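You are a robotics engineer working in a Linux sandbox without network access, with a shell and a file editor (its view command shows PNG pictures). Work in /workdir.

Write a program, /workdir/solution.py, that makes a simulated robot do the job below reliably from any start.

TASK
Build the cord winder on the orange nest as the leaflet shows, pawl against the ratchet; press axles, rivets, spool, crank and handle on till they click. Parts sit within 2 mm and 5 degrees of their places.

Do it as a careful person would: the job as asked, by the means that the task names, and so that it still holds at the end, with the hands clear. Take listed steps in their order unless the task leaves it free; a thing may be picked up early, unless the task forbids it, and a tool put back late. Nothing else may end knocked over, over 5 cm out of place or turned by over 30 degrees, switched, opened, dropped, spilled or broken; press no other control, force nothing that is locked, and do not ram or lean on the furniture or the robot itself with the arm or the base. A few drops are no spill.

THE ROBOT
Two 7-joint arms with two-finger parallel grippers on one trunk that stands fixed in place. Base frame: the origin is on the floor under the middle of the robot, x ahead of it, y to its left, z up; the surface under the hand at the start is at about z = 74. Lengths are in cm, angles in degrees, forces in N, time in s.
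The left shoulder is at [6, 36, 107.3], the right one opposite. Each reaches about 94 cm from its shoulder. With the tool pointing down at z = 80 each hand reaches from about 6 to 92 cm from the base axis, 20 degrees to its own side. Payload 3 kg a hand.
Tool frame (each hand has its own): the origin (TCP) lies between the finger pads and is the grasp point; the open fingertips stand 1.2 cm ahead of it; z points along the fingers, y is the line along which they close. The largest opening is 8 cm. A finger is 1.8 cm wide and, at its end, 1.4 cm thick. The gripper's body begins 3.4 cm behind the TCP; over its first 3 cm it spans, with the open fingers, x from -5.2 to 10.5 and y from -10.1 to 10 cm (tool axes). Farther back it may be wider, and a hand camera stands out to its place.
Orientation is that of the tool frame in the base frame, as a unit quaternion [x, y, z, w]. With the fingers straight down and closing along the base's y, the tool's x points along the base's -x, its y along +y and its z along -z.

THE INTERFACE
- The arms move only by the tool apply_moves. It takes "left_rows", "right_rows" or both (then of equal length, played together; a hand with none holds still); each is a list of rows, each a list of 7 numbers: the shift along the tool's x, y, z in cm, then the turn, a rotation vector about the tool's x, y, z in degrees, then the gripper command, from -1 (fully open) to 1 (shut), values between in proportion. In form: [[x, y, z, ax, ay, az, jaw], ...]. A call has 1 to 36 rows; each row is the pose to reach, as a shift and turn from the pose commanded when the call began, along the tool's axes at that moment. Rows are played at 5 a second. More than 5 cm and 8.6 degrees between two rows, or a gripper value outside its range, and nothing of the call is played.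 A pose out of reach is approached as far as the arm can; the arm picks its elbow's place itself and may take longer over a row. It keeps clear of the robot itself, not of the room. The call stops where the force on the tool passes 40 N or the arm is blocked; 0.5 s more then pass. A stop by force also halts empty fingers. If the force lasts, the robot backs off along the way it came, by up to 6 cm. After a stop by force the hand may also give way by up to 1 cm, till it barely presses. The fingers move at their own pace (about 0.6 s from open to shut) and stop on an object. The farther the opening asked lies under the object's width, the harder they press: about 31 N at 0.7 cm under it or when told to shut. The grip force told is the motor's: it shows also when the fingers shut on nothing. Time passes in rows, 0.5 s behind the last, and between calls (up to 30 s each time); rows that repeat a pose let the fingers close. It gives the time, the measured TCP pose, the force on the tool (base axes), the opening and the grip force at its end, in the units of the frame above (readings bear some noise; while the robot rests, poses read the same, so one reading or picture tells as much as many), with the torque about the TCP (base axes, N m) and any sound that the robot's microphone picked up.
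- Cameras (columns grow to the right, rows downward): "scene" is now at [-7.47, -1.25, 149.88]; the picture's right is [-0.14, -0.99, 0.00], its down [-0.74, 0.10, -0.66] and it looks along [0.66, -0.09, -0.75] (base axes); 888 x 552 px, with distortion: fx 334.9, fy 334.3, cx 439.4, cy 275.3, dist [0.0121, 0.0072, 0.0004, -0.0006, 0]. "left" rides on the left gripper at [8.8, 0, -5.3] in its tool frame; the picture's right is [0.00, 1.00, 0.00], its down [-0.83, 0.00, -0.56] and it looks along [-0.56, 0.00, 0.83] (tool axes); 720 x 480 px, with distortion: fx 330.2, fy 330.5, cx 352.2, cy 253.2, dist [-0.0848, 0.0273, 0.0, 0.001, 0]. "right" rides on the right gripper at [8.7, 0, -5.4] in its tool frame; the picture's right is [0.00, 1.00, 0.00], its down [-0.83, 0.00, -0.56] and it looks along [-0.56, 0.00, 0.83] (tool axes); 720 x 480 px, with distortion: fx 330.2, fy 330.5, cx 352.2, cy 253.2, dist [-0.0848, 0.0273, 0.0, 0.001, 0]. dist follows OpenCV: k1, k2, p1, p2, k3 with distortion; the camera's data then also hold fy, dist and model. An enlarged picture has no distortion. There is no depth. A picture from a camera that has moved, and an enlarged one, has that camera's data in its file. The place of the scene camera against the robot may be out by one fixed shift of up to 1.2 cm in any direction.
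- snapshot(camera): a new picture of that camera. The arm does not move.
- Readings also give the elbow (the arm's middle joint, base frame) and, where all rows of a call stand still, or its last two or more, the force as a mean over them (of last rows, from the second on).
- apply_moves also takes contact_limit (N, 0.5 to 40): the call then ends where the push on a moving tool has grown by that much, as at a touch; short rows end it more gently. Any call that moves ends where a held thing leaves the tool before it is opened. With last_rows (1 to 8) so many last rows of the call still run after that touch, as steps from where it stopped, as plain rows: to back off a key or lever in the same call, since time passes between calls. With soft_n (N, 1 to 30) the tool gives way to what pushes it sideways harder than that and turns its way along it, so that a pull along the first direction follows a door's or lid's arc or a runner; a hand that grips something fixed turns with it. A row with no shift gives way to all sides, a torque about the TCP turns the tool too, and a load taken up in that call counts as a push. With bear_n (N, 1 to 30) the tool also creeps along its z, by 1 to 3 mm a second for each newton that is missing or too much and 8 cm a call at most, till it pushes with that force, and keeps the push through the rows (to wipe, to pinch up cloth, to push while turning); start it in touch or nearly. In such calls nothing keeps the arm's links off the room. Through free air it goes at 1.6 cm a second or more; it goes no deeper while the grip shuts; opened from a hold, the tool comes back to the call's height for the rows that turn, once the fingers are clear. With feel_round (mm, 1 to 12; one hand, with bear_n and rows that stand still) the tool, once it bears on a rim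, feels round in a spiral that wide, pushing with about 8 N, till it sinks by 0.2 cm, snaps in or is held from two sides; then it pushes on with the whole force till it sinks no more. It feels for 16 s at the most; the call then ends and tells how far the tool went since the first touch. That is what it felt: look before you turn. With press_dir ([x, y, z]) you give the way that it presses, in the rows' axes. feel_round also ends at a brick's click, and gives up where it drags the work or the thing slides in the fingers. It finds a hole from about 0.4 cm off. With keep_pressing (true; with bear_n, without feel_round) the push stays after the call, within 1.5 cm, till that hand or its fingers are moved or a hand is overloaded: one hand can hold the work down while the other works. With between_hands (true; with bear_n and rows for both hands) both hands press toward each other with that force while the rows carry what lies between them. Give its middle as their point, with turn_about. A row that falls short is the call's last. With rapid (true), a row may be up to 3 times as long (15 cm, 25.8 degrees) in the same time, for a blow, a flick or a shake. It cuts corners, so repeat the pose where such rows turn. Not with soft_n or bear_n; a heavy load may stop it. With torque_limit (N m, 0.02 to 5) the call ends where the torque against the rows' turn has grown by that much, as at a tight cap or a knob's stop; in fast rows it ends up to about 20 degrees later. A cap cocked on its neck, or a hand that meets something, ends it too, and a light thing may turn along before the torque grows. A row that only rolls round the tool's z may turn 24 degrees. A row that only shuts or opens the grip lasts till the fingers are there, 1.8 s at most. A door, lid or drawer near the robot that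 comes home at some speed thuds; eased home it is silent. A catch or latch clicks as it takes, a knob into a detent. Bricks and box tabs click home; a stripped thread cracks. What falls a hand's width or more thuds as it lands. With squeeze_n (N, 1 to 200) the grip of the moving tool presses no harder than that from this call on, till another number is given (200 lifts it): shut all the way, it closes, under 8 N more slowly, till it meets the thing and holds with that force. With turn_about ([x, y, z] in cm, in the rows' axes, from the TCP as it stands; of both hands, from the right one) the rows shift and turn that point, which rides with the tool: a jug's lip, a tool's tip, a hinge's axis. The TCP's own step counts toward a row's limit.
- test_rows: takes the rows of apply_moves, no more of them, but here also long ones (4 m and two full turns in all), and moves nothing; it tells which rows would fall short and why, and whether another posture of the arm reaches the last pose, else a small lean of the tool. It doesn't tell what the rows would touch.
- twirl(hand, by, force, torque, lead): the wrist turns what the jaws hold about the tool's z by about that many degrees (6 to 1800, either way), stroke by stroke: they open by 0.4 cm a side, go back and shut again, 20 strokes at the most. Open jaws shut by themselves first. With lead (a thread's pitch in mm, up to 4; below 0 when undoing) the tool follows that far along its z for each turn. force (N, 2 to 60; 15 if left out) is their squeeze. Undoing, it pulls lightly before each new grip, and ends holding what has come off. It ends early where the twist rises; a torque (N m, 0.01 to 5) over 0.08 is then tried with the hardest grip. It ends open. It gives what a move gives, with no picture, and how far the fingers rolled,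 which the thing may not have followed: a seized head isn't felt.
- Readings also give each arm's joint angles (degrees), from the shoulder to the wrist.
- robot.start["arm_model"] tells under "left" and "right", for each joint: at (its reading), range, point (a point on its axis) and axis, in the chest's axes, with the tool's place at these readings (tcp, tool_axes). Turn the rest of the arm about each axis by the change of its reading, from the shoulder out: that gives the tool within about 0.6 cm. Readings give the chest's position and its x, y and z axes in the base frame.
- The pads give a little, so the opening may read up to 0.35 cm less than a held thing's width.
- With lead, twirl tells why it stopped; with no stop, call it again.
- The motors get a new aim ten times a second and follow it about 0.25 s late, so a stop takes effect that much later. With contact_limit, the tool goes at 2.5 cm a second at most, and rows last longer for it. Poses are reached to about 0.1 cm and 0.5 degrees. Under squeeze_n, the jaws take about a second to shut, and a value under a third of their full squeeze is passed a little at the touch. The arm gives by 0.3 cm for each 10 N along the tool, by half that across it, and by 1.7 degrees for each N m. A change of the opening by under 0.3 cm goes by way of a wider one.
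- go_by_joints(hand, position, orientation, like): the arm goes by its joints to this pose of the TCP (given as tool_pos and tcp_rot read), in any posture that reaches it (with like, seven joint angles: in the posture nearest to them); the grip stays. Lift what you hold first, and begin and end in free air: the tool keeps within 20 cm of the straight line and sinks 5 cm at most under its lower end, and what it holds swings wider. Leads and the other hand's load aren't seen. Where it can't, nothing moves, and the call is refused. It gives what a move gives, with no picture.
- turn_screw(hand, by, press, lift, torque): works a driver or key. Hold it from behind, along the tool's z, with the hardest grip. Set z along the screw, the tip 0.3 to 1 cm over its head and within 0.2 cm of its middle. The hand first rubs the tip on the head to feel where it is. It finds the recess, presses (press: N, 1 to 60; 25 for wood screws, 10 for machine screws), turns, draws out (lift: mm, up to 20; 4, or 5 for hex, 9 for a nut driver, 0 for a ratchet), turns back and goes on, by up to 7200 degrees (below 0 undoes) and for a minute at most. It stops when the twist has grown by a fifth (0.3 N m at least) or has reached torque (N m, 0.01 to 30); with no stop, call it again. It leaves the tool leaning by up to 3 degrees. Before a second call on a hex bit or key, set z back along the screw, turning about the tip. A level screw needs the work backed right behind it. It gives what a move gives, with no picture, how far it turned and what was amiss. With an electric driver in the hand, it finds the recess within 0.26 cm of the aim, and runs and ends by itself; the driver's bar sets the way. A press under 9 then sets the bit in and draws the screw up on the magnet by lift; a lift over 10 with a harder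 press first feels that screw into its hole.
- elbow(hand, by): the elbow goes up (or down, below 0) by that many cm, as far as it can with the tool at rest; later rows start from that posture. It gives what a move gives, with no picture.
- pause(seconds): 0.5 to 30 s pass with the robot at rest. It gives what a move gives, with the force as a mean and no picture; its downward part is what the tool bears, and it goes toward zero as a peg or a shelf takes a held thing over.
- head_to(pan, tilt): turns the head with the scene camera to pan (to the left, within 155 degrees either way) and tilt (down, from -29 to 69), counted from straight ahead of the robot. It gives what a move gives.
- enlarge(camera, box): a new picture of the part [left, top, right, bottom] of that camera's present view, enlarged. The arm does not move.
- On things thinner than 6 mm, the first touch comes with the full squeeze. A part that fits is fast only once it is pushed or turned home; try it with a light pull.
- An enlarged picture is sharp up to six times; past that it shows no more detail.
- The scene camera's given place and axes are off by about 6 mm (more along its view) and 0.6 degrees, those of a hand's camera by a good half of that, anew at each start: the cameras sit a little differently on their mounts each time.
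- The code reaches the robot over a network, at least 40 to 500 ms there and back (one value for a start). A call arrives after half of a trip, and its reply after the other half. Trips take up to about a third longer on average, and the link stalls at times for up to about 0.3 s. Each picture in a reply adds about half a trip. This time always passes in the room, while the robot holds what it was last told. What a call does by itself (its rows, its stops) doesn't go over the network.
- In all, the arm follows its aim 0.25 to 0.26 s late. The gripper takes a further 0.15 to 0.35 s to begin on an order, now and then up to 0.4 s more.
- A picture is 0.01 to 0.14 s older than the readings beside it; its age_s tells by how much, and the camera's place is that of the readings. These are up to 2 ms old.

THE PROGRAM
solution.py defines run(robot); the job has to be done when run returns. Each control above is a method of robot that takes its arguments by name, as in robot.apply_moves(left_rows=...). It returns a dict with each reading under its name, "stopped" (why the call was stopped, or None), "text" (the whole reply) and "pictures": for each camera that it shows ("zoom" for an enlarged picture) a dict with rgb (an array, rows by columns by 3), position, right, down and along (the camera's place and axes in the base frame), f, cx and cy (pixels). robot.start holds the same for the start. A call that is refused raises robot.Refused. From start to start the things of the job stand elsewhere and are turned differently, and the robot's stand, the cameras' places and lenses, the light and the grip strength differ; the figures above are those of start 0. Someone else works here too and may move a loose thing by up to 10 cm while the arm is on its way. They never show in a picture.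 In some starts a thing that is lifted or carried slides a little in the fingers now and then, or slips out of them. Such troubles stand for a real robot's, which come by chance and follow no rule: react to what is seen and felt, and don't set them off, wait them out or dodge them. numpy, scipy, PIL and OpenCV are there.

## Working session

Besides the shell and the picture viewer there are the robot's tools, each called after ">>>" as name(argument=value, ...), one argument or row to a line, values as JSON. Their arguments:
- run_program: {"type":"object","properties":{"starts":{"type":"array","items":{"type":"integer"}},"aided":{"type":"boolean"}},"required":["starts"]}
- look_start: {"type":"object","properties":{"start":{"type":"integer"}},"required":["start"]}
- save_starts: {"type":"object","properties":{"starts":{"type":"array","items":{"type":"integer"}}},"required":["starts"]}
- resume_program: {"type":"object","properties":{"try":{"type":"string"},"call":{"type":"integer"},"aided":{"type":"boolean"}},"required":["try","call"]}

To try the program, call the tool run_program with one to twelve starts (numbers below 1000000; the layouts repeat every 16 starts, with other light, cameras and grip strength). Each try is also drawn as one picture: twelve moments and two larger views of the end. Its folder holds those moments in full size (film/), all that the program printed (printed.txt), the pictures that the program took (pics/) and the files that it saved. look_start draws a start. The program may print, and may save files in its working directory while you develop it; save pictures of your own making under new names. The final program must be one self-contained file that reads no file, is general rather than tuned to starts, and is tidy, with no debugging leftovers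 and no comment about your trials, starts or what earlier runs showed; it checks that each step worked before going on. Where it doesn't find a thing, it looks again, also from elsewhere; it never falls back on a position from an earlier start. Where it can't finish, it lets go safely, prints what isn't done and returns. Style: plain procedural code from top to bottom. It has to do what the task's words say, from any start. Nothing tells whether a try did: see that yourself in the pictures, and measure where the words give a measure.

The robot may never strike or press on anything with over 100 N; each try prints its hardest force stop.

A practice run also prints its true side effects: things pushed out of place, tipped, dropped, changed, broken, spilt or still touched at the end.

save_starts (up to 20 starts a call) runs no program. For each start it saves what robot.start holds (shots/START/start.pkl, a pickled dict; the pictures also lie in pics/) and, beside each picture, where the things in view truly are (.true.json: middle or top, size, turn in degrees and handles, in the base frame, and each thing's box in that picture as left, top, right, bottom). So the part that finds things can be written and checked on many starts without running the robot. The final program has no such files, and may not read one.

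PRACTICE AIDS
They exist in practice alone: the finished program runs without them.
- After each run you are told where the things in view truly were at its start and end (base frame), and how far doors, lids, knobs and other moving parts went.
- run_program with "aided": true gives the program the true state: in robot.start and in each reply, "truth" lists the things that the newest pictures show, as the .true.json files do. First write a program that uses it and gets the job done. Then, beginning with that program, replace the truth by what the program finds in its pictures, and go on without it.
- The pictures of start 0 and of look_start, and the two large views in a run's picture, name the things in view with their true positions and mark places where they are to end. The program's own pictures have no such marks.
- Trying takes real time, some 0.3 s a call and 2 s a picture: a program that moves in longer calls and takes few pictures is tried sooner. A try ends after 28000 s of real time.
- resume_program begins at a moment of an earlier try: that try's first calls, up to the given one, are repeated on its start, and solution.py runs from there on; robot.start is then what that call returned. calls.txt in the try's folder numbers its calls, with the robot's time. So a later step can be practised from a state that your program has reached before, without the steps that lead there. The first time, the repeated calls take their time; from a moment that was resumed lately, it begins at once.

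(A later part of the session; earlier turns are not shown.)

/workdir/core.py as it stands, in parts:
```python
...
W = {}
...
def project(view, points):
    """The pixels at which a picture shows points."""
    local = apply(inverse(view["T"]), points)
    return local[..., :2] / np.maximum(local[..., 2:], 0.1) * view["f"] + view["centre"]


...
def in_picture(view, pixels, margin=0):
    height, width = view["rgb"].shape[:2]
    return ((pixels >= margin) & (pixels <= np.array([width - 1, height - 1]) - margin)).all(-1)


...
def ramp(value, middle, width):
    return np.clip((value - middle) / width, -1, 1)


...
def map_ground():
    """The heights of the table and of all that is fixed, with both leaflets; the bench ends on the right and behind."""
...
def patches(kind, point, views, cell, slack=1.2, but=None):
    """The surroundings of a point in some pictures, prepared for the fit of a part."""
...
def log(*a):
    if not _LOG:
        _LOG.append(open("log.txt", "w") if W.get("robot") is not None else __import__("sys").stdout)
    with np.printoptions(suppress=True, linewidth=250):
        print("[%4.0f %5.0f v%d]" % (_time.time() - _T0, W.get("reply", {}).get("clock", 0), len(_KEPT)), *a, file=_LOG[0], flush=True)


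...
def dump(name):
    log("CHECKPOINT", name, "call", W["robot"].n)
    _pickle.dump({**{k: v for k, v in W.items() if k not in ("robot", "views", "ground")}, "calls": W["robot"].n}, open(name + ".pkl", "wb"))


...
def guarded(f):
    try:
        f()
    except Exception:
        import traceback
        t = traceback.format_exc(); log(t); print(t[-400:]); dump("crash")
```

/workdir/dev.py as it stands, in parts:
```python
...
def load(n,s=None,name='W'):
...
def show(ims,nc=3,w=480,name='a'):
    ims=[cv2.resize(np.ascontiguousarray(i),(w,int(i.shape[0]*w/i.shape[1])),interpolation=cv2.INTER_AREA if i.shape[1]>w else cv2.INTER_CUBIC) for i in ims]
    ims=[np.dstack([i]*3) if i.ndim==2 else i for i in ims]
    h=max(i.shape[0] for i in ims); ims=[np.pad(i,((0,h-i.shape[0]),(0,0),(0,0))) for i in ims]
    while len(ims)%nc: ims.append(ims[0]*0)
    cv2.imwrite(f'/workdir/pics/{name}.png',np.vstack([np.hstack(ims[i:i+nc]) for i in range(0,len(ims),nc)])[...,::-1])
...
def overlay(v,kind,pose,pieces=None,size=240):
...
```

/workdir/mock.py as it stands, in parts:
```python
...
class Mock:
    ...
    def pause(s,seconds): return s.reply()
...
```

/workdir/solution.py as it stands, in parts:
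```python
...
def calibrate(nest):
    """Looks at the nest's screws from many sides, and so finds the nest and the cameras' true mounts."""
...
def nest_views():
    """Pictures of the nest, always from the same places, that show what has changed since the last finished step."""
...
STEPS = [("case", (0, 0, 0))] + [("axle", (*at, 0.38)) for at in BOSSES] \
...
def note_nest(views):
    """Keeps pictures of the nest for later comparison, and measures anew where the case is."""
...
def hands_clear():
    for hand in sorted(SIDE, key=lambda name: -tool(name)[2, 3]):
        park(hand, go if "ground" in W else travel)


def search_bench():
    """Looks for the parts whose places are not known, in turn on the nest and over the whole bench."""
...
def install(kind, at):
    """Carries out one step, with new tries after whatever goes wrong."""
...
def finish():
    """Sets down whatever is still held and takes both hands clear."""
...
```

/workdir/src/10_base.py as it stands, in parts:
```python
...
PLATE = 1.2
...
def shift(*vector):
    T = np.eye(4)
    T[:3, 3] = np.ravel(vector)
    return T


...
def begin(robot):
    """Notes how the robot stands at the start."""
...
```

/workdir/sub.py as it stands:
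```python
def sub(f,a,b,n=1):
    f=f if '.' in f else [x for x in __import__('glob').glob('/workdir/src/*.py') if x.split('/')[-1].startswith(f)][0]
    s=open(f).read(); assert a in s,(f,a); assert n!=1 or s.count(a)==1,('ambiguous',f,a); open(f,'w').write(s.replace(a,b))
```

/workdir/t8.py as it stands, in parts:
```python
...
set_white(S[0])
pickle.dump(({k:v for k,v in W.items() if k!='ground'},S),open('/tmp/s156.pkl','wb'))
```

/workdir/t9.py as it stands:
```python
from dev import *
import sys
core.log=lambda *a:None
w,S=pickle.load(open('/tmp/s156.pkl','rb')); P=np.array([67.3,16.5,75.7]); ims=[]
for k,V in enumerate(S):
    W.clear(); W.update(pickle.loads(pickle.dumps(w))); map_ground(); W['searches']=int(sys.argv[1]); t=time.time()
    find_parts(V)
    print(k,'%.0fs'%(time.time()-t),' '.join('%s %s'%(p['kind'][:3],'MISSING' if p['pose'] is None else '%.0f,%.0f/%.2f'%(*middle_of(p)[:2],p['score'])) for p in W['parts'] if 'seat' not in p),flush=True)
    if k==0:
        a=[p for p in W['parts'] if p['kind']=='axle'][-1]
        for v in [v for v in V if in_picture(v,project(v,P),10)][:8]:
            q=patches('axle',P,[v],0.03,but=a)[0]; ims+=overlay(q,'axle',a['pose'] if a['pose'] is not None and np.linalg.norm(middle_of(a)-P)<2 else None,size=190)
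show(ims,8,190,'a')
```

View /workdir/pics/a.png

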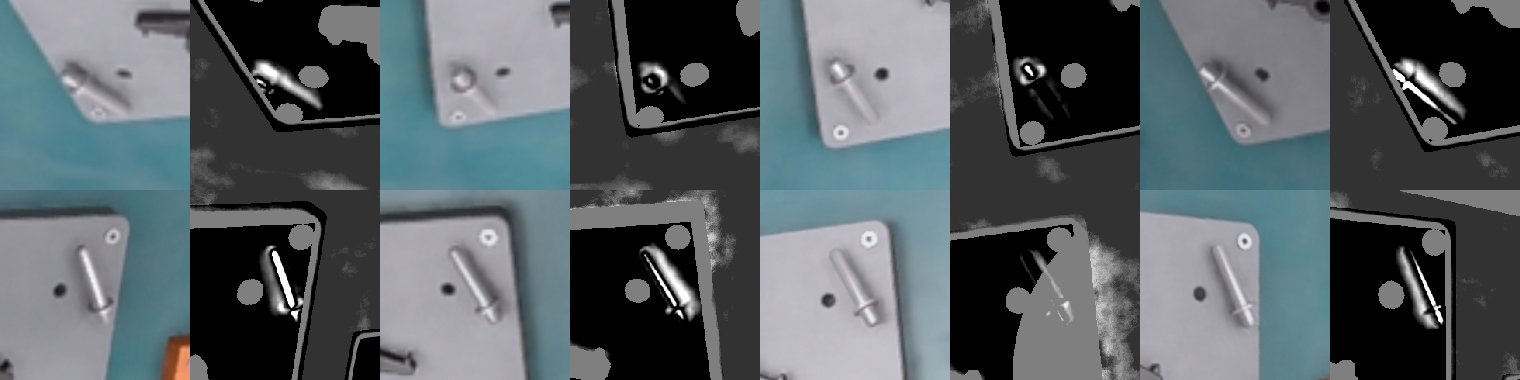

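```bash
cd /workdir && cat dev.py | head -120; cat build.py; sed -n 1,141p src/15_shapes.py | grep -n -i "axle\|rivet\|TRAY\|COLOUR"
```

```text
import pickle,glob,os,json,time
import core
from core import *
np.set_printoptions(suppress=True,linewidth=170,precision=3)
def rundir(n,s=None):
    return sorted(glob.glob(f'/workdir/runs/{int(n):03d}_start'+('*' if s is None else str(s))))[0]
def load(n,s=None,name='W'):
    d=rundir(n,s)
    V,cam=pickle.load(open(d+'/views.pkl','rb'))
    W.clear()
    if os.path.exists(f'{d}/{name}.pkl'): W.update(pickle.load(open(f'{d}/{name}.pkl','rb')))
    W['camera']=cam
    fs=sorted(glob.glob(d+'/pics/*zoom.png'),key=lambda f:int(os.path.basename(f).split('_')[0]))[-len(V):]
    for v,f in zip(V,fs):
        v['file']=f; correct(v)
        if 'hands' not in v and 'opening' in v:
            if 'tool' not in v: v['tool']=v['given']@inverse(LENS); v['tool'][:3,3]=v['tcp']
            v['hands']=[(v['tool'],v['opening'])]
    for c in cam.values(): c.setdefault('white',np.ones(3))
    W.setdefault('parts',[])
    return Lazy(V)
class Lazy(list):
    def __getitem__(s,i):
        r=list.__getitem__(s,i)
        for v in (r if isinstance(r,list) else [r]):
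            if 'rgb' not in v: v['rgb']=cv2.imread(v['file'])[...,::-1].copy()
        return r
def truth(s):
    th={}
    for c in ['scene','left','right']:
        for t in json.load(open(f'/workdir/shots/{s%16}/pics/000_{c}.true.json'))['things']: th[(t['name'],tuple(t['centre']))]=t
    return list(th.values())
def show(ims,nc=3,w=480,name='a'):
    ims=[cv2.resize(np.ascontiguousarray(i),(w,int(i.shape[0]*w/i.shape[1])),interpolation=cv2.INTER_AREA if i.shape[1]>w else cv2.INTER_CUBIC) for i in ims]
    ims=[np.dstack([i]*3) if i.ndim==2 else i for i in ims]
    h=max(i.shape[0] for i in ims); ims=[np.pad(i,((0,h-i.shape[0]),(0,0),(0,0))) for i in ims]
    while len(ims)%nc: ims.append(ims[0]*0)
    cv2.imwrite(f'/workdir/pics/{name}.png',np.vstack([np.hstack(ims[i:i+nc]) for i in range(0,len(ims),nc)])[...,::-1])
def survey_data(s):
    s%=16
    V=load(11 if s in (0,1,2,3,5,6,7) else 12,s)
    return V[W['n0']:]
def gridview(v,fr,half,cell=0.008,gain=1.0,gamma=0.7,step=0.5):
    rgb,seen,pts=top_view(v,fr,half,cell)
    im=(255*np.clip(rgb/255.*gain,0,1)**gamma).astype(np.uint8)[::-1].copy()
    H,Wd=im.shape[:2]; ov=im.copy()
    for x in np.arange(-20,20,step):
        c=int(round((x+half[0])/cell)); r=H-1-int(round((x+half[1])/cell))
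        cv2.line(ov,(c,0),(c,H),(0,255,255),1); cv2.line(ov,(0,r),(Wd,r),(0,255,255),1)
    im=cv2.addWeighted(im,0.65,ov,0.35,0)
    for x in np.arange(-20,20,step):
        c=int(round((x+half[0])/cell)); r=H-1-int(round((x+half[1])/cell))
        if abs(x/step/2-round(x/step/2))<0.01:
            cv2.putText(im,'%g'%x,(c+2,H-5),0,0.5,(255,255,0),1); cv2.putText(im,'%g'%x,(2,r-2),0,0.5,(255,255,0),1)
    return im
def facing(v,p):
    d=unit(np.r_[(p-v['T'][:3,3])[:2],0]); fr=shift(p); fr[:3,:3]=np.c_[np.cross(d,UP),UP,-d]; return fr
def overlay(v,kind,pose,pieces=None,size=240):
    k=size/v['rgb'].shape[1]
    im=cv2.resize(np.ascontiguousarray((255*(v['rgb']/255.)**0.75).astype(np.uint8)),None,fx=k,fy=k,interpolation=cv2.INTER_CUBIC)
    lk=cv2.resize(np.dstack([np.uint8(127+127*v['like'])]*3),None,fx=k,fy=k,interpolation=cv2.INTER_NEAREST)
    if pose is not None:
        _,px,_,_=outline(v,pieces or SHAPE[kind],pose,400)
        for p in (px+0.5)*k-0.5:
            for a in (im,lk): cv2.circle(a,(int(p[0]*16),int(p[1]*16)),8,(255,0,255),-1,shift=4)
    return im,lk
def survey_state(s):
    V=survey_data(s); W.update(pickle.load(open(f'pics/W{s}.pkl','rb')))
    return V
def state(n,name):
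    """Loads a recorded measurement: returns part, views, pose."""
    d=rundir(n); f=sorted(glob.glob(f'{d}/{name}*.pkl'))[0]
    V=load(n); w,i,a,b,pose=pickle.load(open(f,'rb')); W.clear(); W.update(w); map_ground()
    return W['parts'][i],V[a:b],pose
def ckpt(run,name):
    W.clear(); W.update(pickle.load(open(f'/workdir/runs/{run}/{name}.pkl','rb'))); map_ground()
def rstate(run,name):
    n,s=run.split('_start'); f=sorted(glob.glob(f'/workdir/runs/{run}/{name}*.pkl'))[0]
    V=load(n,s); w,i,a,b,pose=pickle.load(open(f,'rb')); W.clear(); W.update(w); map_ground()
    return W['parts'][i],V[a:b],pose
import sys,glob,re
# build.py [main.py] -> dev solution.py + core.py ; build.py final -> clean solution.py
src=''.join(open(f).read() for f in sorted(glob.glob('/workdir/src/*.py')))
open('/workdir/core.py','w').write(src+open('/workdir/dbg.py').read())
if len(sys.argv)>1 and sys.argv[1]=='final':
    open('/workdir/solution.py','w').write(''.join(l for l in src.splitlines(True) if '#DBG' not in l))
elif len(sys.argv)>1 and sys.argv[1]=='core':
    pass
else:
    open('/workdir/solution.py','w').write(src+open('/workdir/dbg.py').read()+('\n\n'+open(sys.argv[1]).read() if len(sys.argv)>1 else ''))
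61:    "axle": [lathe((0.21, 0), (0.3, 0.12), (0.3, 3.27), (0.2, 3.42), sides=16), rod(0.55, 0.7, 0.85)],
62:    "rivet": [lathe((0.14, 0), (0.22, 0.1), (0.22, 1.0), sides=16), lathe((0.64, 1.0), (0.64, 1.75), (0.48, 1.9))],
82:         "crank": 1, "pawl": 1, "rivet": 4, "axle": 4}
83:COLOUR = {"blue": "blue", "green": "green", "yellow": "yellow", "spacer": "yellow", "handle": "red", "spool": "spool",
84:          "case": "plain", "axle": "steel", "rivet": "plain", "pawl": "plain", "crank": "plain", "cover": "clear"}
86:    "case": (0, 0, 0.7), "cover": (0, 0, 1.35), "axle": (0, 0, 1.55), "rivet": (0, 0, 1.3), "blue": (0, 0, 0.9),
96:SLIM = ("axle", "rivet", "spacer", "handle")
100:TRAYS = [block(xs, (-6, 11), (-PLATE, 0)) for xs in ((-31.5, -13.5), (13.5, 31.5))]
```

```bash
cd /workdir && cat dbg.py; ls runs/037_start156; cat runs/037_start156/printed.txt; grep -n "enlarge" runs/037_start156/calls.txt | sed -n '100,140p' | cut -c1-150; wc -l runs/037_start156/calls.txt; grep -n "^def begin" -A32 src/10_base.py; cat src/20_calib.py | sed -n 1,105p
```

```text
# ---------------------------------------------------------------- debug (dev build only)
import pickle as _pickle, time as _time, os as _os
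_T0 = _time.time()
_KEPT = []
_LOG = []


def log(*a):
    if not _LOG:
        _LOG.append(open("log.txt", "w") if W.get("robot") is not None else __import__("sys").stdout)
    with np.printoptions(suppress=True, linewidth=250):
        print("[%4.0f %5.0f v%d]" % (_time.time() - _T0, W.get("reply", {}).get("clock", 0), len(_KEPT)), *a, file=_LOG[0], flush=True)


def extra(reply):
    known = ("left", "right", "chest", "head", "clock", "stopped", "text", "truth", "pictures")
    return {k: v for k, v in reply.items() if not k.startswith(known)} or ""


def keep(view):
    _KEPT.append({k: v for k, v in view.items() if k != "rgb"})
    _pickle.dump((_KEPT, W["camera"]), open("views.pkl", "wb"))


class Counted:
    def __init__(s, robot, n=0):
        s.robot, s.n, s.start, s.Refused, s.truth = robot, n, robot.start, robot.Refused, robot.start.get("truth")

    def __getattr__(s, k):
        def call(**kw):
            r = getattr(s.robot, k)(**kw)
            s.n += 1
            s.truth = r.get("truth") or s.truth
            return r
        return call


def dump(name):
    log("CHECKPOINT", name, "call", W["robot"].n)
    _pickle.dump({**{k: v for k, v in W.items() if k not in ("robot", "views", "ground")}, "calls": W["robot"].n}, open(name + ".pkl", "wb"))


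def restore(robot, path):
    W.clear()
    W.update(_pickle.load(open(path, "rb")))
    W["robot"] = Counted(robot, W["calls"])
    if "board" in W: map_ground()


_NAME = {'white gear case': 'case', 'clear gear cover': 'cover', 'blue drive gear': 'blue', 'green idler gear': 'green', 'yellow ratchet gear': 'yellow', 'long black pawl': 'pawl', 'brass spacer': 'spacer', 'steel axle': 'axle', 'black push rivet': 'rivet'}


def versus_truth(kind, pose):
    t = getattr(W.get("robot"), "truth", None)
    if not t: return ""
    P = np.vstack(SHAPE[kind]); c = apply(pose, (P.min(0) + P.max(0)) / 2)
    ths = [x for x in (t["things"] if isinstance(t, dict) else t) if _NAME.get(x["name"]) == kind]
    if not ths: return ""
    th = min(ths, key=lambda x: np.linalg.norm(c - x["centre"]))
    return f"TRUTH d {np.round(c - th['centre'], 2)} tilt {tilt_of(pose):.1f}/{th['tilt']} yaw {heading(pose):.1f}/{th['yaw']}"


def overlay(v, kind, pose, pieces=None, size=240):
    k = size / v['rgb'].shape[1]
    im = cv2.resize(np.ascontiguousarray((255 * (v['rgb'] / 255.) ** 0.75).astype(np.uint8)), None, fx=k, fy=k, interpolation=cv2.INTER_CUBIC)
    lk = cv2.resize(np.dstack([np.uint8(127 + 127 * v['like'])] * 3), None, fx=k, fy=k, interpolation=cv2.INTER_NEAREST)
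    if pose is not None:
        _, px, _, _ = outline(v, pieces or SHAPE[kind], pose, 300)
        for p in (px + 0.5) * k - 0.5:
            for a in (im, lk): cv2.circle(a, (int(p[0] * 16), int(p[1] * 16)), 8, (255, 0, 255), -1, shift=4)
    return im, lk


def record(tag, part, pose, n):
    """Saves the state and an overlay of a measurement."""
    fine = part.pop("fine", None)
    name = f"o{len(_KEPT):03d}_{tag}_{part['kind']}"
    _pickle.dump(({k: v for k, v in W.items() if k not in ("robot", "ground") and (k != "before" or on_nest(part) and tag != "hand")}, [p is part for p in W["parts"]].index(True), len(_KEPT) - n, len(_KEPT), pose), open(name + ".pkl", "wb"))
    if fine:
        o = [overlay(v, part["kind"], pose, TOOTHED.get(part["kind"]), 300) for v in fine]
        cv2.imwrite(name + ".jpg", np.hstack([x[0] for x in o] + [x[1] for x in o])[..., ::-1])


def log_hand(part, pose, score, views):
    T = views[0]["hands"][0][0]; old = T @ inverse(part["grip"]); m = MIDDLE[part["kind"]]
    log("IN HAND", part["kind"], "score", round(score, 2), "moved(tool)", np.round(T[:3, :3].T @ (apply(pose, m) - apply(old, m)), 3), np.round(T[:3, :3].T @ rotation_of(pose @ inverse(old)), 1), versus_truth(part["kind"], pose))
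    record("hand", part, pose, len(views))


def guarded(f):
    try:
        f()
    except Exception:
        import traceback
        t = traceback.format_exc(); log(t); print(t[-400:]); dump("crash")
calls.txt
film
film.png
pics
printed.txt
solution.py
While fitting the case: the green slipped out of the fingers.
Fitted the case, 0.8 mm from its place.
Fitted the axle, 1.9 mm from its place.
Fitted the axle, 1.0 mm from its place.
Fitted the axle, 0.7 mm from its place.
While fitting the axle: the axle slipped out of the fingers.
Stopped: the axle slipped out of the fingers. Not done: axle, blue, yellow, pawl, green, spacer, spacer, cover, rivet, rivet, rivet, rivet, crank, spool, handle.
450:450 718.7 s enlarge
453:453 723.1 s enlarge
456:456 728.6 s enlarge
459:459 731.9 s enlarge
462:462 737.5 s enlarge
465:465 741.8 s enlarge
468:468 747.2 s enlarge
487:487 768.7 s enlarge
488:488 769.0 s enlarge
513:513 805.6 s enlarge
516:516 810.0 s enlarge
519:519 815.6 s enlarge
522:522 820.1 s enlarge
525:525 826.1 s enlarge
528:528 830.5 s enlarge
531:531 836.6 s enlarge
551:551 862.1 s enlarge
554:554 866.5 s enlarge
557:557 872.2 s enlarge
562:562 879.6 s enlarge
565:565 882.7 s enlarge
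568:568 886.0 s enlarge
571:571 889.7 s enlarge
574:574 896.8 s enlarge
577:577 900.5 s enlarge
580:580 904.8 s enlarge
583:583 908.0 s enlarge
587:587 915.9 s enlarge
590:590 919.1 s enlarge
593:593 922.5 s enlarge
596:596 925.6 s enlarge
599:599 932.0 s enlarge
602:602 935.0 s enlarge
605:605 938.5 s enlarge
608:608 942.3 s enlarge
611:611 963.5 s enlarge
614:614 969.3 s enlarge
617:617 974.9 s enlarge
622:622 985.1 s enlarge
625:625 989.5 s enlarge
628:628 995.1 s enlarge
957 runs/037_start156/calls.txt
382:def begin(robot):
383-    """Notes how the robot stands at the start."""
384-    cv2.setNumThreads(1)
385-    W.clear()
386-    W.update(robot=robot, reply=robot.start, table=74.0, parts=[], clicks=0, searches=0)
387-    W.update(chest=np.array(robot.start["chest position"]), arm=robot.start["arm_model"])
388-    W["shoulder"] = {hand: W["chest"] + W["arm"][hand]["point"][0] for hand in SIDE}
389-    W["aim"] = {hand: tool(hand) for hand in SIDE}
390-    W["opening"] = {hand: 8.0 for hand in SIDE}
391-    W["camera"] = {name: {"shift": np.zeros(3), "lens": LENS, "error": np.eye(4), "size": picture["rgb"].shape[:2],
392-                          "f": picture["f"], "centre": [picture["cx"], picture["cy"]], "bend": picture["dist"][0],
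393-                          "white": np.ones(3)}
394-                   for name, picture in robot.start["pictures"].items()}
395-    W["robot"] = Counted(robot)  #DBG


# ---------------------------------------------------------------- the nest and the cameras' mounts

def orange(rgb):
    hue, saturation, value = cv2.split(cv2.cvtColor(rgb, cv2.COLOR_RGB2HSV))
    return (hue >= 4) & (hue <= 16) & (saturation > 90) & (value > 70)


def nest_in(view):
    """The rough frame of the nest in a picture, x along it to the right, or None."""
    frame = shift(62, 0, W["table"] + PLATE)
    rgb, seen, points = top_view(view, frame, (32, 45), 0.2)
    mask = cv2.morphologyEx((orange(rgb) & seen).astype(np.uint8), cv2.MORPH_OPEN, np.ones((5, 5)))
    mask = cv2.morphologyEx(mask, cv2.MORPH_CLOSE, np.ones((7, 7)))
    best = None
    for contour in cv2.findContours(mask, cv2.RETR_EXTERNAL, cv2.CHAIN_APPROX_SIMPLE)[0]:
        middle, size, angle = cv2.minAreaRect(contour)
        if size[0] < size[1]:
            size, angle = size[::-1], angle + 90
        misfit = abs(size[0] * 0.2 - 20) + abs(size[1] * 0.2 - 9.8) + 5 * (1 - cv2.contourArea(contour) * 0.04 / 196)
        if misfit < 5 and (best is None or misfit < best[0]):
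            best = misfit, frame @ shift(points[0, 0] + [middle[0] * 0.2, middle[1] * 0.2, 0]) \
                @ spin(wrap(angle + 90, 180) - 90)


def find_nest():
    """The rough frame of the nest, from the head or, failing that, from the hands."""
    for hand in SIDE:
        park(hand)
    nest = nest_in(shoot("scene"))
    for hand, y in (("right", -10), ("left", 10), ("right", -30), ("left", 30)):
        if nest is None:
            nest = nest_in(look(hand, tool_frame([52, y, W["table"] + 32])))
            park(hand)
    if nest is None:
        raise Trouble("the orange nest is not to be seen")
    return nest


def screw_in(view, point, reach):
    """The pixel of the middle of the nest's screw near a point, or None."""
    cell = 0.025
    rgb, seen, points = top_view(view, shift(point), (reach + 0.5, reach + 0.5), cell)
    radius = np.hypot(*np.meshgrid(np.arange(-20, 21) * cell, np.arange(-20, 21) * cell))
    washer = np.clip((0.3 - radius) / 0.04 + 0.5, 0, 1) - 0.8 * np.clip((0.11 - radius) / 0.04 + 0.5, 0, 1)
    match = cv2.matchTemplate(rgb[..., 2].astype(np.float32), washer.astype(np.float32), cv2.TM_CCOEFF_NORMED)
    _, score, _, (x, y) = cv2.minMaxLoc(match[1:-1, 1:-1])
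    near = match[y:y + 3, x:x + 3]
    if score < 0.75 or near.max() > score or not seen[y:y + 42, x:x + 42].all():
        return None
    fine = [(a - c) / (2 * (a - 2 * b + c)) * cell for a, b, c in (near[1], near[:, 1])]
    return project(view, point + points[y + 21, x + 21] + [*fine, 0])


def calibrate(nest):
    """Looks at the nest's screws from many sides, and so finds the nest and the cameras' true mounts."""
    views, guesses = [], [nest]
    for hand in SIDE:
        own = []
        for yaw, pitch, aside, over in ((0, 20, 0, 6), (-50, 8, 0, 6), (0, -12, 0, 6), (0, 0, 10, 18), (0, 0, -10, 0),
                                        (50, 0, 0, 6), (100, 12, 0, 6), (160, 25, 0, 6), (180, 0, 10, 20)):
            for lean in (pitch, pitch + 8, pitch - 8, pitch + 16, pitch - 16):
                T = viewpoint(nest[:3, 3] + [0, aside * SIDE[hand], 0], 29, -yaw * SIDE[hand], lean, over)
                if reachable(hand, T, 2):
                    own.append(look(hand, T, nest[:3, 3], 12))
                    guesses += [guess for guess in [nest_in(own[-1])] if guess is not None]
                    nest = shift(np.median([guess[:3, 3] for guess in guesses], 0)) \
                        @ spin(np.median([heading(guess) for guess in guesses]))
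                    break
        park(hand)
        terms = np.vstack([np.c_[np.eye(3), view["given"][:3, :3]] for view in own] + [np.eye(3, 6) * 0.05])
        gaps = np.r_[np.ravel([view["tcp"] - view["given"][:3, 3] for view in own]), np.zeros(3)]
        found = np.linalg.lstsq(terms, gaps, rcond=None)[0]
        lens = LENS.copy()
        lens[:3, 3] = -LENS[:3, :3] @ found[3:]
        W["camera"][hand].update(shift=found[:3], lens=lens)
        views += own
    return fit_mounts(nest, views)


def fit_mounts(nest, views):
    """Fits the nest's frame and the cameras' mounts to the screws in the pictures."""
    def take(values):
        for hand, own in zip(SIDE, values[:12].reshape(2, 6)):
            W["camera"][hand]["error"] = shift(own[:3]) @ turn(own[3:])
        return shift(values[12:15]) @ nest @ spin(values[15])

    def misses(values):
        screws = apply(take(values), SCREWS)
        gaps = [(project(correct(view), screws[k]) - pixel) * 30 / view["f"] for view, k, pixel in sightings]
        return np.r_[np.ravel(gaps) / 0.012, values[:12] / 0.5, values[14] / 0.5]

    values = np.zeros(16)
    for reach, slack in ((2.0, 20), (0.4, 2)):
        screws = apply(take(values), SCREWS)
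        sightings = [(view, k, screw_in(correct(view), screws[k], reach)) for view in views for k in range(4)]
        sightings = [sighting for sighting in sightings if sighting[2] is not None]
        if any(sum(view["camera"] == hand for view, _, _ in sightings) < 8 for hand in SIDE):
            raise Trouble("the nest's screws are not to be seen")
        for scale in (slack, 2):
            values = least_squares(misses, values, loss="soft_l1", f_scale=scale).x
        log("calib", len(sightings), "rms mm", np.round(np.sqrt(np.mean(misses(values)[:-13] ** 2)) * 0.12, 3), np.round(values, 3))  #DBG
    return take(values)
```

```bash
cd /workdir && cat > t10.py <<'EOF'
from dev import *
core.log=lambda *a:None
w,S=pickle.load(open('/tmp/s156.pkl','rb')); P=np.array([67.3,16.5,75.7]); ims=[]
W.clear(); W.update(w); map_ground(); W['searches']=0
V=S[0]
a=[p for p in W['parts'] if p['kind']=='axle'][-1]
rows=[[],[],[],[]]
for v in [v for v in V if in_picture(v,project(v,P),10)][:8]:
    q=patches('axle',P,[v],0.05,but=a)[0]; cell=q['cell']
    print(v['f'],v['rgb'].shape,q['grain'],np.linalg.norm(P-v['T'][:3,3])/v['f'])
    L=np.log(np.float32(q['rgb']).max(-1)+10)
    g=cv2.GaussianBlur(L,(0,0),0.06/cell)
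    k=cv2.getStructuringElement(cv2.MORPH_ELLIPSE,(2*int(0.45/cell)+1,)*2)
    top=np.maximum(g-cv2.morphologyEx(g,cv2.MORPH_OPEN,k),cv2.morphologyEx(g,cv2.MORPH_CLOSE,k)-g)
    grad=np.hypot(*np.gradient(g))/cell
    k2=cv2.getStructuringElement(cv2.MORPH_ELLIPSE,(2*int(0.25/cell)+1,)*2)
    cl=cv2.morphologyEx(np.float32(grad),cv2.MORPH_CLOSE,k2)
    rows[0].append(overlay(q,'axle',None,size=190)[0])
    rows[1].append(np.uint8(127+127*ramp(top,0.06,0.04)))
    rows[2].append(np.uint8(127+127*ramp(grad,0.35,0.2)))
    rows[3].append(np.uint8(127+127*ramp(cl,0.35,0.2)))
show(sum(rows,[]),8,190,'a')
EOF
timeout 200 python3 t10.py
```

```text
308.9 (482, 720, 3) 3.0475096582291146 0.1526103599158802
308.9 (482, 720, 3) 2.7992509094046842 0.14017828873013105
308.9 (482, 720, 3) 1.958045277498123 0.09805317391650828
308.9 (482, 720, 3) 2.299317961535501 0.11514311061277686
308.9 (482, 720, 3) 2.3146692427562297 0.11591185782443517
308.9 (482, 720, 3) 2.0734293715218737 0.10383127147560338
308.9 (482, 720, 3) 1.890949186669674 0.0946931981597035
308.9 (482, 720, 3) 2.135356769503673 0.10693241422969987
```

View /workdir/pics/a.png

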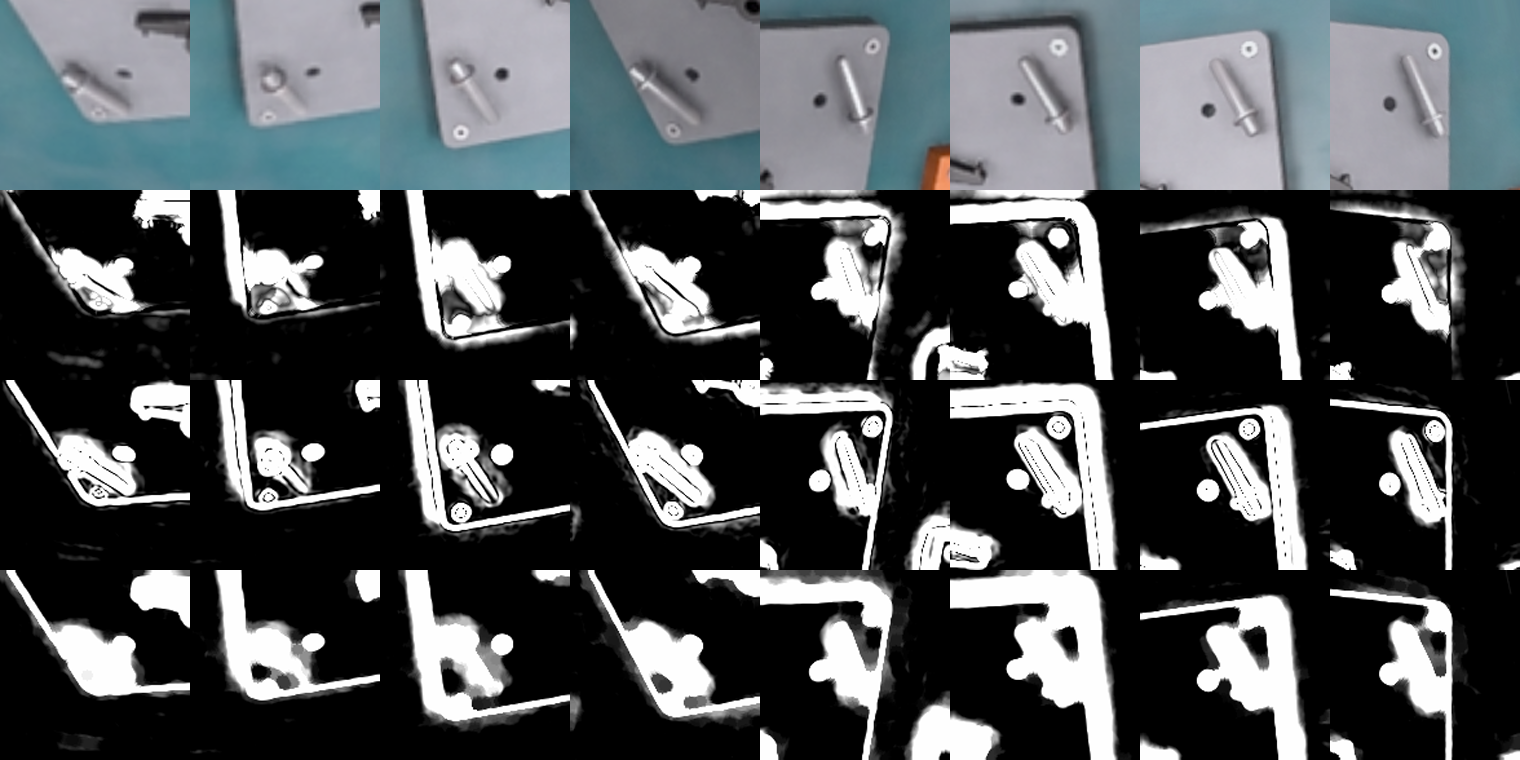

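```bash
cd /workdir && cat > e1.py <<'EOF'
from sub import sub
sub('30','''def likeness(view, colour, but=None):''','''def unevenness(bright, grey, cell):
    """How steeply the brightness changes all round each pixel of a tray, which is even where nothing lies."""
    small, large = (cv2.getStructuringElement(cv2.MORPH_ELLIPSE, (2 * round(radius / cell) + 1,) * 2)
                    for radius in (0.12, 0.3))
    steep = np.hypot(*np.gradient(cv2.GaussianBlur(np.log(bright + 10), (0, 0), 0.06 / cell))) / cell
    inner = cv2.erode(np.uint8(grey), small) > 0
    return cv2.erode(np.where(inner, cv2.dilate(steep * inner, small), np.float32(9)), large) * inner


def likeness(view, colour, but=None):''')
sub('30','''    maps["spool"] = np.maximum(''','''    if W["searches"] > 2 and "hand" not in (but or {}):
        uneven = ramp(unevenness(bright, grey, view.get("cell", 0.11)), 0.35, 0.2)
        maps["steel"] = np.where(grey, np.maximum(maps["plain"], uneven), maps["steel"])
    maps["spool"] = np.maximum(''')
sub('40','''                          (["crank", "pawl", "rivet", "axle"], "plain")):''','''                          (["crank", "pawl", "rivet", "axle"], "steel" if W["searches"] > 2 else "plain")):''')
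EOF
python3 e1.py && python3 build.py core && timeout 500 python3 t9.py 4
```

```text
0 22s spo 67,-31/0.94 blu 77,-26/0.97 gre 42,-1/0.90 yel 52,-14/0.93 han 49,11/0.98 spa 54,14/0.93 spa 41,31/0.93 cov 76,-7/0.91 cra 60,-23/0.78 paw 64,21/0.93 riv 69,9/0.94 riv 41,18/0.93 riv 40,24/0.93 riv 85,26/0.92 axl 67,16/0.66
1 18s spo 67,-31/0.94 blu 77,-26/0.97 gre 42,-1/0.91 yel 52,-14/0.93 han 49,11/0.98 spa 54,14/0.94 spa 41,31/0.93 cov 76,-7/0.89 cra 60,-23/0.80 paw 64,21/0.91 riv 41,18/0.93 riv 85,26/0.92 riv 69,9/0.92 riv 40,24/0.91 axl 67,16/0.63
2 21s spo 67,-31/0.94 blu 77,-26/0.96 gre 42,-1/0.91 yel 52,-14/0.93 han 49,11/0.98 spa 54,14/0.94 spa 41,31/0.92 cov 76,-6/0.88 cra 60,-23/0.78 paw 64,21/0.93 riv 69,9/0.93 riv 40,23/0.90 riv 41,18/0.92 riv 85,26/0.86 axl 67,16/0.67
```

View /workdir/pics/a.png

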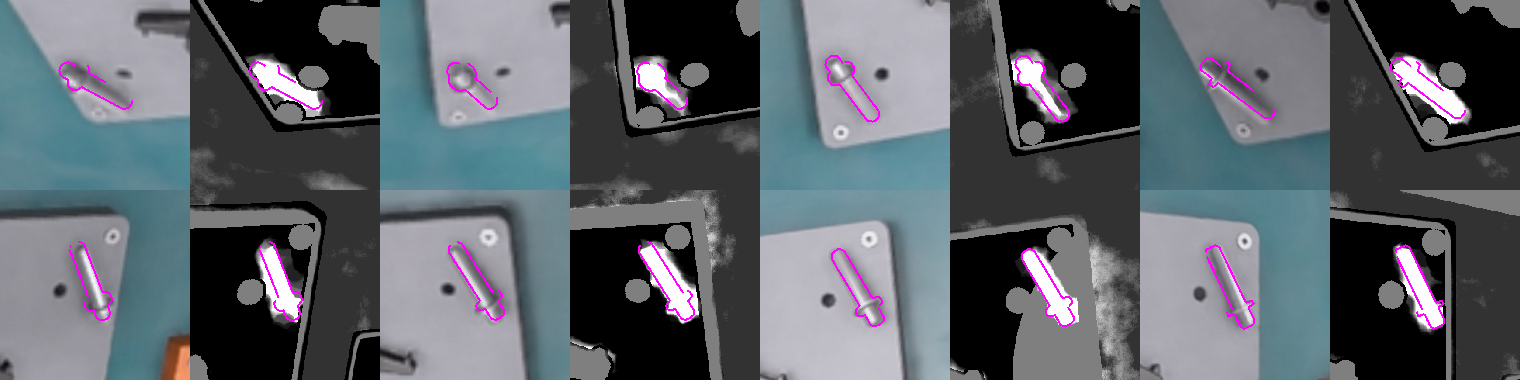

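```bash
cd /workdir && sed -n 548,564p runs/037_start156/calls.txt && python3 - <<'EOF'
import pickle
from dev import *
w,S=pickle.load(open('/tmp/s156.pkl','rb'))
print(w.keys())
pickle.dump({k:w[k] for k in ('nest','arm')},open('/workdir/pics/n156.pkl','wb'))
EOF
cat > m156.py <<'EOF'
class Again:
    def __init__(s, robot, arm):
        s.robot, s.Refused = robot, robot.Refused
        pictures = {}
        for c in ("scene", "left", "right"):
            pictures.update(robot.snapshot(camera=c)["pictures"])
        s.start = dict(robot.pause(seconds=0.5), pictures=pictures, arm_model=arm)
    def __getattr__(s, k):
        return getattr(s.robot, k)

def main():
    hands_clear()
    W["nest"] = W["case"] = calibrate(OLD["nest"])
    W["table"] = W["nest"][2, 3] - PLATE
    W["parts"] = [{"kind": kind, "pose": None, "tried": [], "lifts": 0, "doubts": 0, "balks": 0, "misses": 0, "nudges": 0}
                  for kind in COUNT for _ in range(COUNT[kind])]
    for kind, at in STEPS[:4]:
        p = next(p for p in W['parts'] if p['kind'] == kind and 'seat' not in p); p['seat'] = shift(at); p['pose'] = W["nest"] @ shift(at)
    search_bench()
    note_nest(nest_views())
    dump("s3")
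    install(*STEPS[4])
    dump("s4")
    print("AXLE DONE")

def run(robot):
    global OLD
    OLD = _pickle.load(open("/workdir/pics/n156.pkl", "rb"))
    begin(Again(robot, OLD["arm"]))
    guarded(main)
    finish()
EOF
python3 build.py m156.py && python3 -m py_compile solution.py && grep -n "^def shoot" -A32 src/10_base.py && grep -n "^def call\|^def command" -A25 src/10_base.py
```

```text
548 859.1 s go_by_joints
549 860.8 s apply_moves
550 862.0 s pause
551 862.1 s enlarge
552 865.2 s go_by_joints
553 866.4 s pause
554 866.5 s enlarge
555 870.9 s go_by_joints
556 872.1 s pause
557 872.2 s enlarge
558 874.8 s go_by_joints
559 877.0 s go_by_joints
560 878.2 s go_by_joints
561 879.4 s pause
562 879.6 s enlarge
563 881.4 s go_by_joints
564 882.5 s pause
dict_keys(['reply', 'table', 'parts', 'chest', 'arm', 'shoulder', 'aim', 'opening', 'camera', 'nest', 'n0', 'board', 'leaflet', 'case'])
334:def shoot(camera, point=None, radius=None):
335-    """An undistorted picture of the whole view, or of the surroundings of a point."""
336-    picture = W["camera"][camera]
337-    height, width = picture["size"]
338-    box = [0, 0, width, height]
339-    if point is not None:
340-        lens = tool(camera) @ W["camera"][camera]["lens"] @ W["camera"][camera]["error"]
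341-        local = apply(inverse(lens), point)
342-        flat = local[:2] / local[2]
343-        middle = flat * (1 + picture["bend"] * (flat @ flat)) * picture["f"] + picture["centre"]
344-        half = np.clip(radius * picture["f"] * np.linalg.norm(local) / local[2] ** 2, height / 12, height / 2)
345-        half = half * np.array([width / height, 1])
346-        middle = np.clip(middle, half, [width, height] - half)
347-        box = [int(round(v)) for v in (*(middle - half), *(middle + half))]
348-    zoom = W["robot"].enlarge(camera=camera, box=box)["pictures"]["zoom"]
349-    given = shift(zoom["position"])
350-    given[:3, :3] = Rotation.from_matrix(np.c_[zoom["right"], zoom["down"], zoom["along"]]).as_matrix()
351-    view = {"camera": camera, "given": given, "rgb": zoom["rgb"], "f": zoom["f"],
352-            "centre": np.array([zoom["cx"], zoom["cy"]])}
353-    if camera in SIDE:
354-        view["tcp"] = tool(camera)[:3, 3]
355-        view["hands"] = [(tool(hand), width_of(hand)) for hand in (camera, OTHER[camera])]
356-    keep(view)  #DBG
357-    return correct(view)
358-
359-
360-def viewpoint(point, distance, yaw, pitch=0.0, off_axis=0.0):
361-    """The tool pose whose camera sees a point from that distance, so many degrees over the picture's middle."""
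362-    T = tool_frame([0, 0, 0], yaw, pitch)
363-    seen = distance * np.array([0, -np.sin(np.radians(off_axis)), np.cos(np.radians(off_axis))])
364-    return shift(point - apply(T @ LENS, seen)) @ T
365-
366-
```

>>> resume_program(
  try="037_start156",
  call=557,
  aided=true,
)

```text
start 156: the program ran to its end; ended at 2035 s after 654 calls; force stops 0; side effects: none; picture: runs/038_start156/film.png
truly, at the start (base frame, cm): white gear case middle [75.9, 13.5, 75.7], turned -83.0 degrees; clear gear cover middle [76.4, -6.5, 75.3], turned -73.0 degrees; blue drive gear middle [77.3, -25.9, 75.8], turned -39.0 degrees; green idler gear middle [58.8, -2.8, 75.8], turned 106.0 degrees; yellow ratchet gear middle [51.3, -14.2, 76.4], turned -26.0 degrees; long black pawl middle [64.1, 21.1, 75.9], turned 138.0 degrees; brass spacer middle [41.3, 30.9, 74.4], turned -119.0 degrees; brass spacer middle [54.1, 13.6, 74.4], turned 83.0 degrees; steel axle middle [76.2, 25.8, 75.7], turned -37.0 degrees; steel axle middle [67.5, -0.8, 75.7], turned -142.0 degrees; steel axle middle [49.6, 1.4, 75.7], turned -12.0 degrees; steel axle middle [64.4, 3.7, 75.7], turned -171.0 degrees; black push rivet middle [85.5, 26.2, 74.9], turned 126.0 degrees; black push rivet middle [39.7, 23.6, 74.9], turned 68.0 degrees; black push rivet middle [69.2, 8.9, 74.9], turned 36.0 degrees; black push rivet middle [41.3, 17.7, 74.9], turned -146.0 degrees
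truly, at the end (base frame, cm): white gear case middle [58.9, 1.5, 76.9], turned -90.0 degrees; clear gear cover middle [76.4, -6.5, 75.3], turned -73.0 degrees; blue drive gear middle [77.3, -25.9, 75.8], turned -39.0 degrees; green idler gear middle [41.5, -0.8, 74.6], turned -169.0 degrees; yellow ratchet gear middle [51.3, -14.2, 76.4], turned -26.0 degrees; long black pawl middle [44.2, 7.0, 74.7], turned -106.0 degrees; brass spacer middle [41.3, 30.9, 74.4], turned -119.0 degrees; brass spacer middle [54.1, 13.6, 74.4], turned 83.0 degrees; steel axle middle [67.3, 16.5, 75.7], turned -71.0 degrees; steel axle middle [58.9, 2.8, 77.3], turned -145.0 degrees; steel axle middle [58.9, -0.3, 77.3], turned -13.0 degrees; steel axle middle [58.9, 5.9, 77.3], turned 112.0 degrees; black push rivet middle [85.5, 26.2, 74.9], turned 126.0 degrees; black push rivet middle [39.7, 23.6, 74.9], turned 68.0 degrees; black push rivet middle [69.2, 8.9, 74.9], turned 36.0 degrees; black push rivet middle [41.3, 17.7, 74.9], turned -146.0 degrees
While fitting the axle: the axle cannot be gripped where it lies.
While fitting the axle: the axle cannot be gripped where it lies.
While fitting the axle: the axle cannot be gripped where it lies.
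While fitting the axle: the axle cannot be gripped where it lies.
While fitting the axle: the axle cannot be gripped where it lies.
While fitting the axle: the axle cannot be gripped where it lies.
While fitting the axle: the axle cannot be gripped where it lies.
While fitting the axle: the axle cannot be gripped where it lies.
While fitting the axle: the axle cannot be gripped where it lies.
):
  File "solution.py", line 2578, in guarded
    f()
    ~^^
  File "solution.py", line 2605, in main
    install(*STEPS[4])
    ~~~~~~~^^^^^^^^^^^
  File "solution.py", line 2450, in install
    raise Trouble(next((str(trouble) for trouble in troubles[::-1] if trouble),
                       f"the {kind} is lost or does not go in"))
<run_path>.Trouble: the axle cannot be gripped where it lies
```

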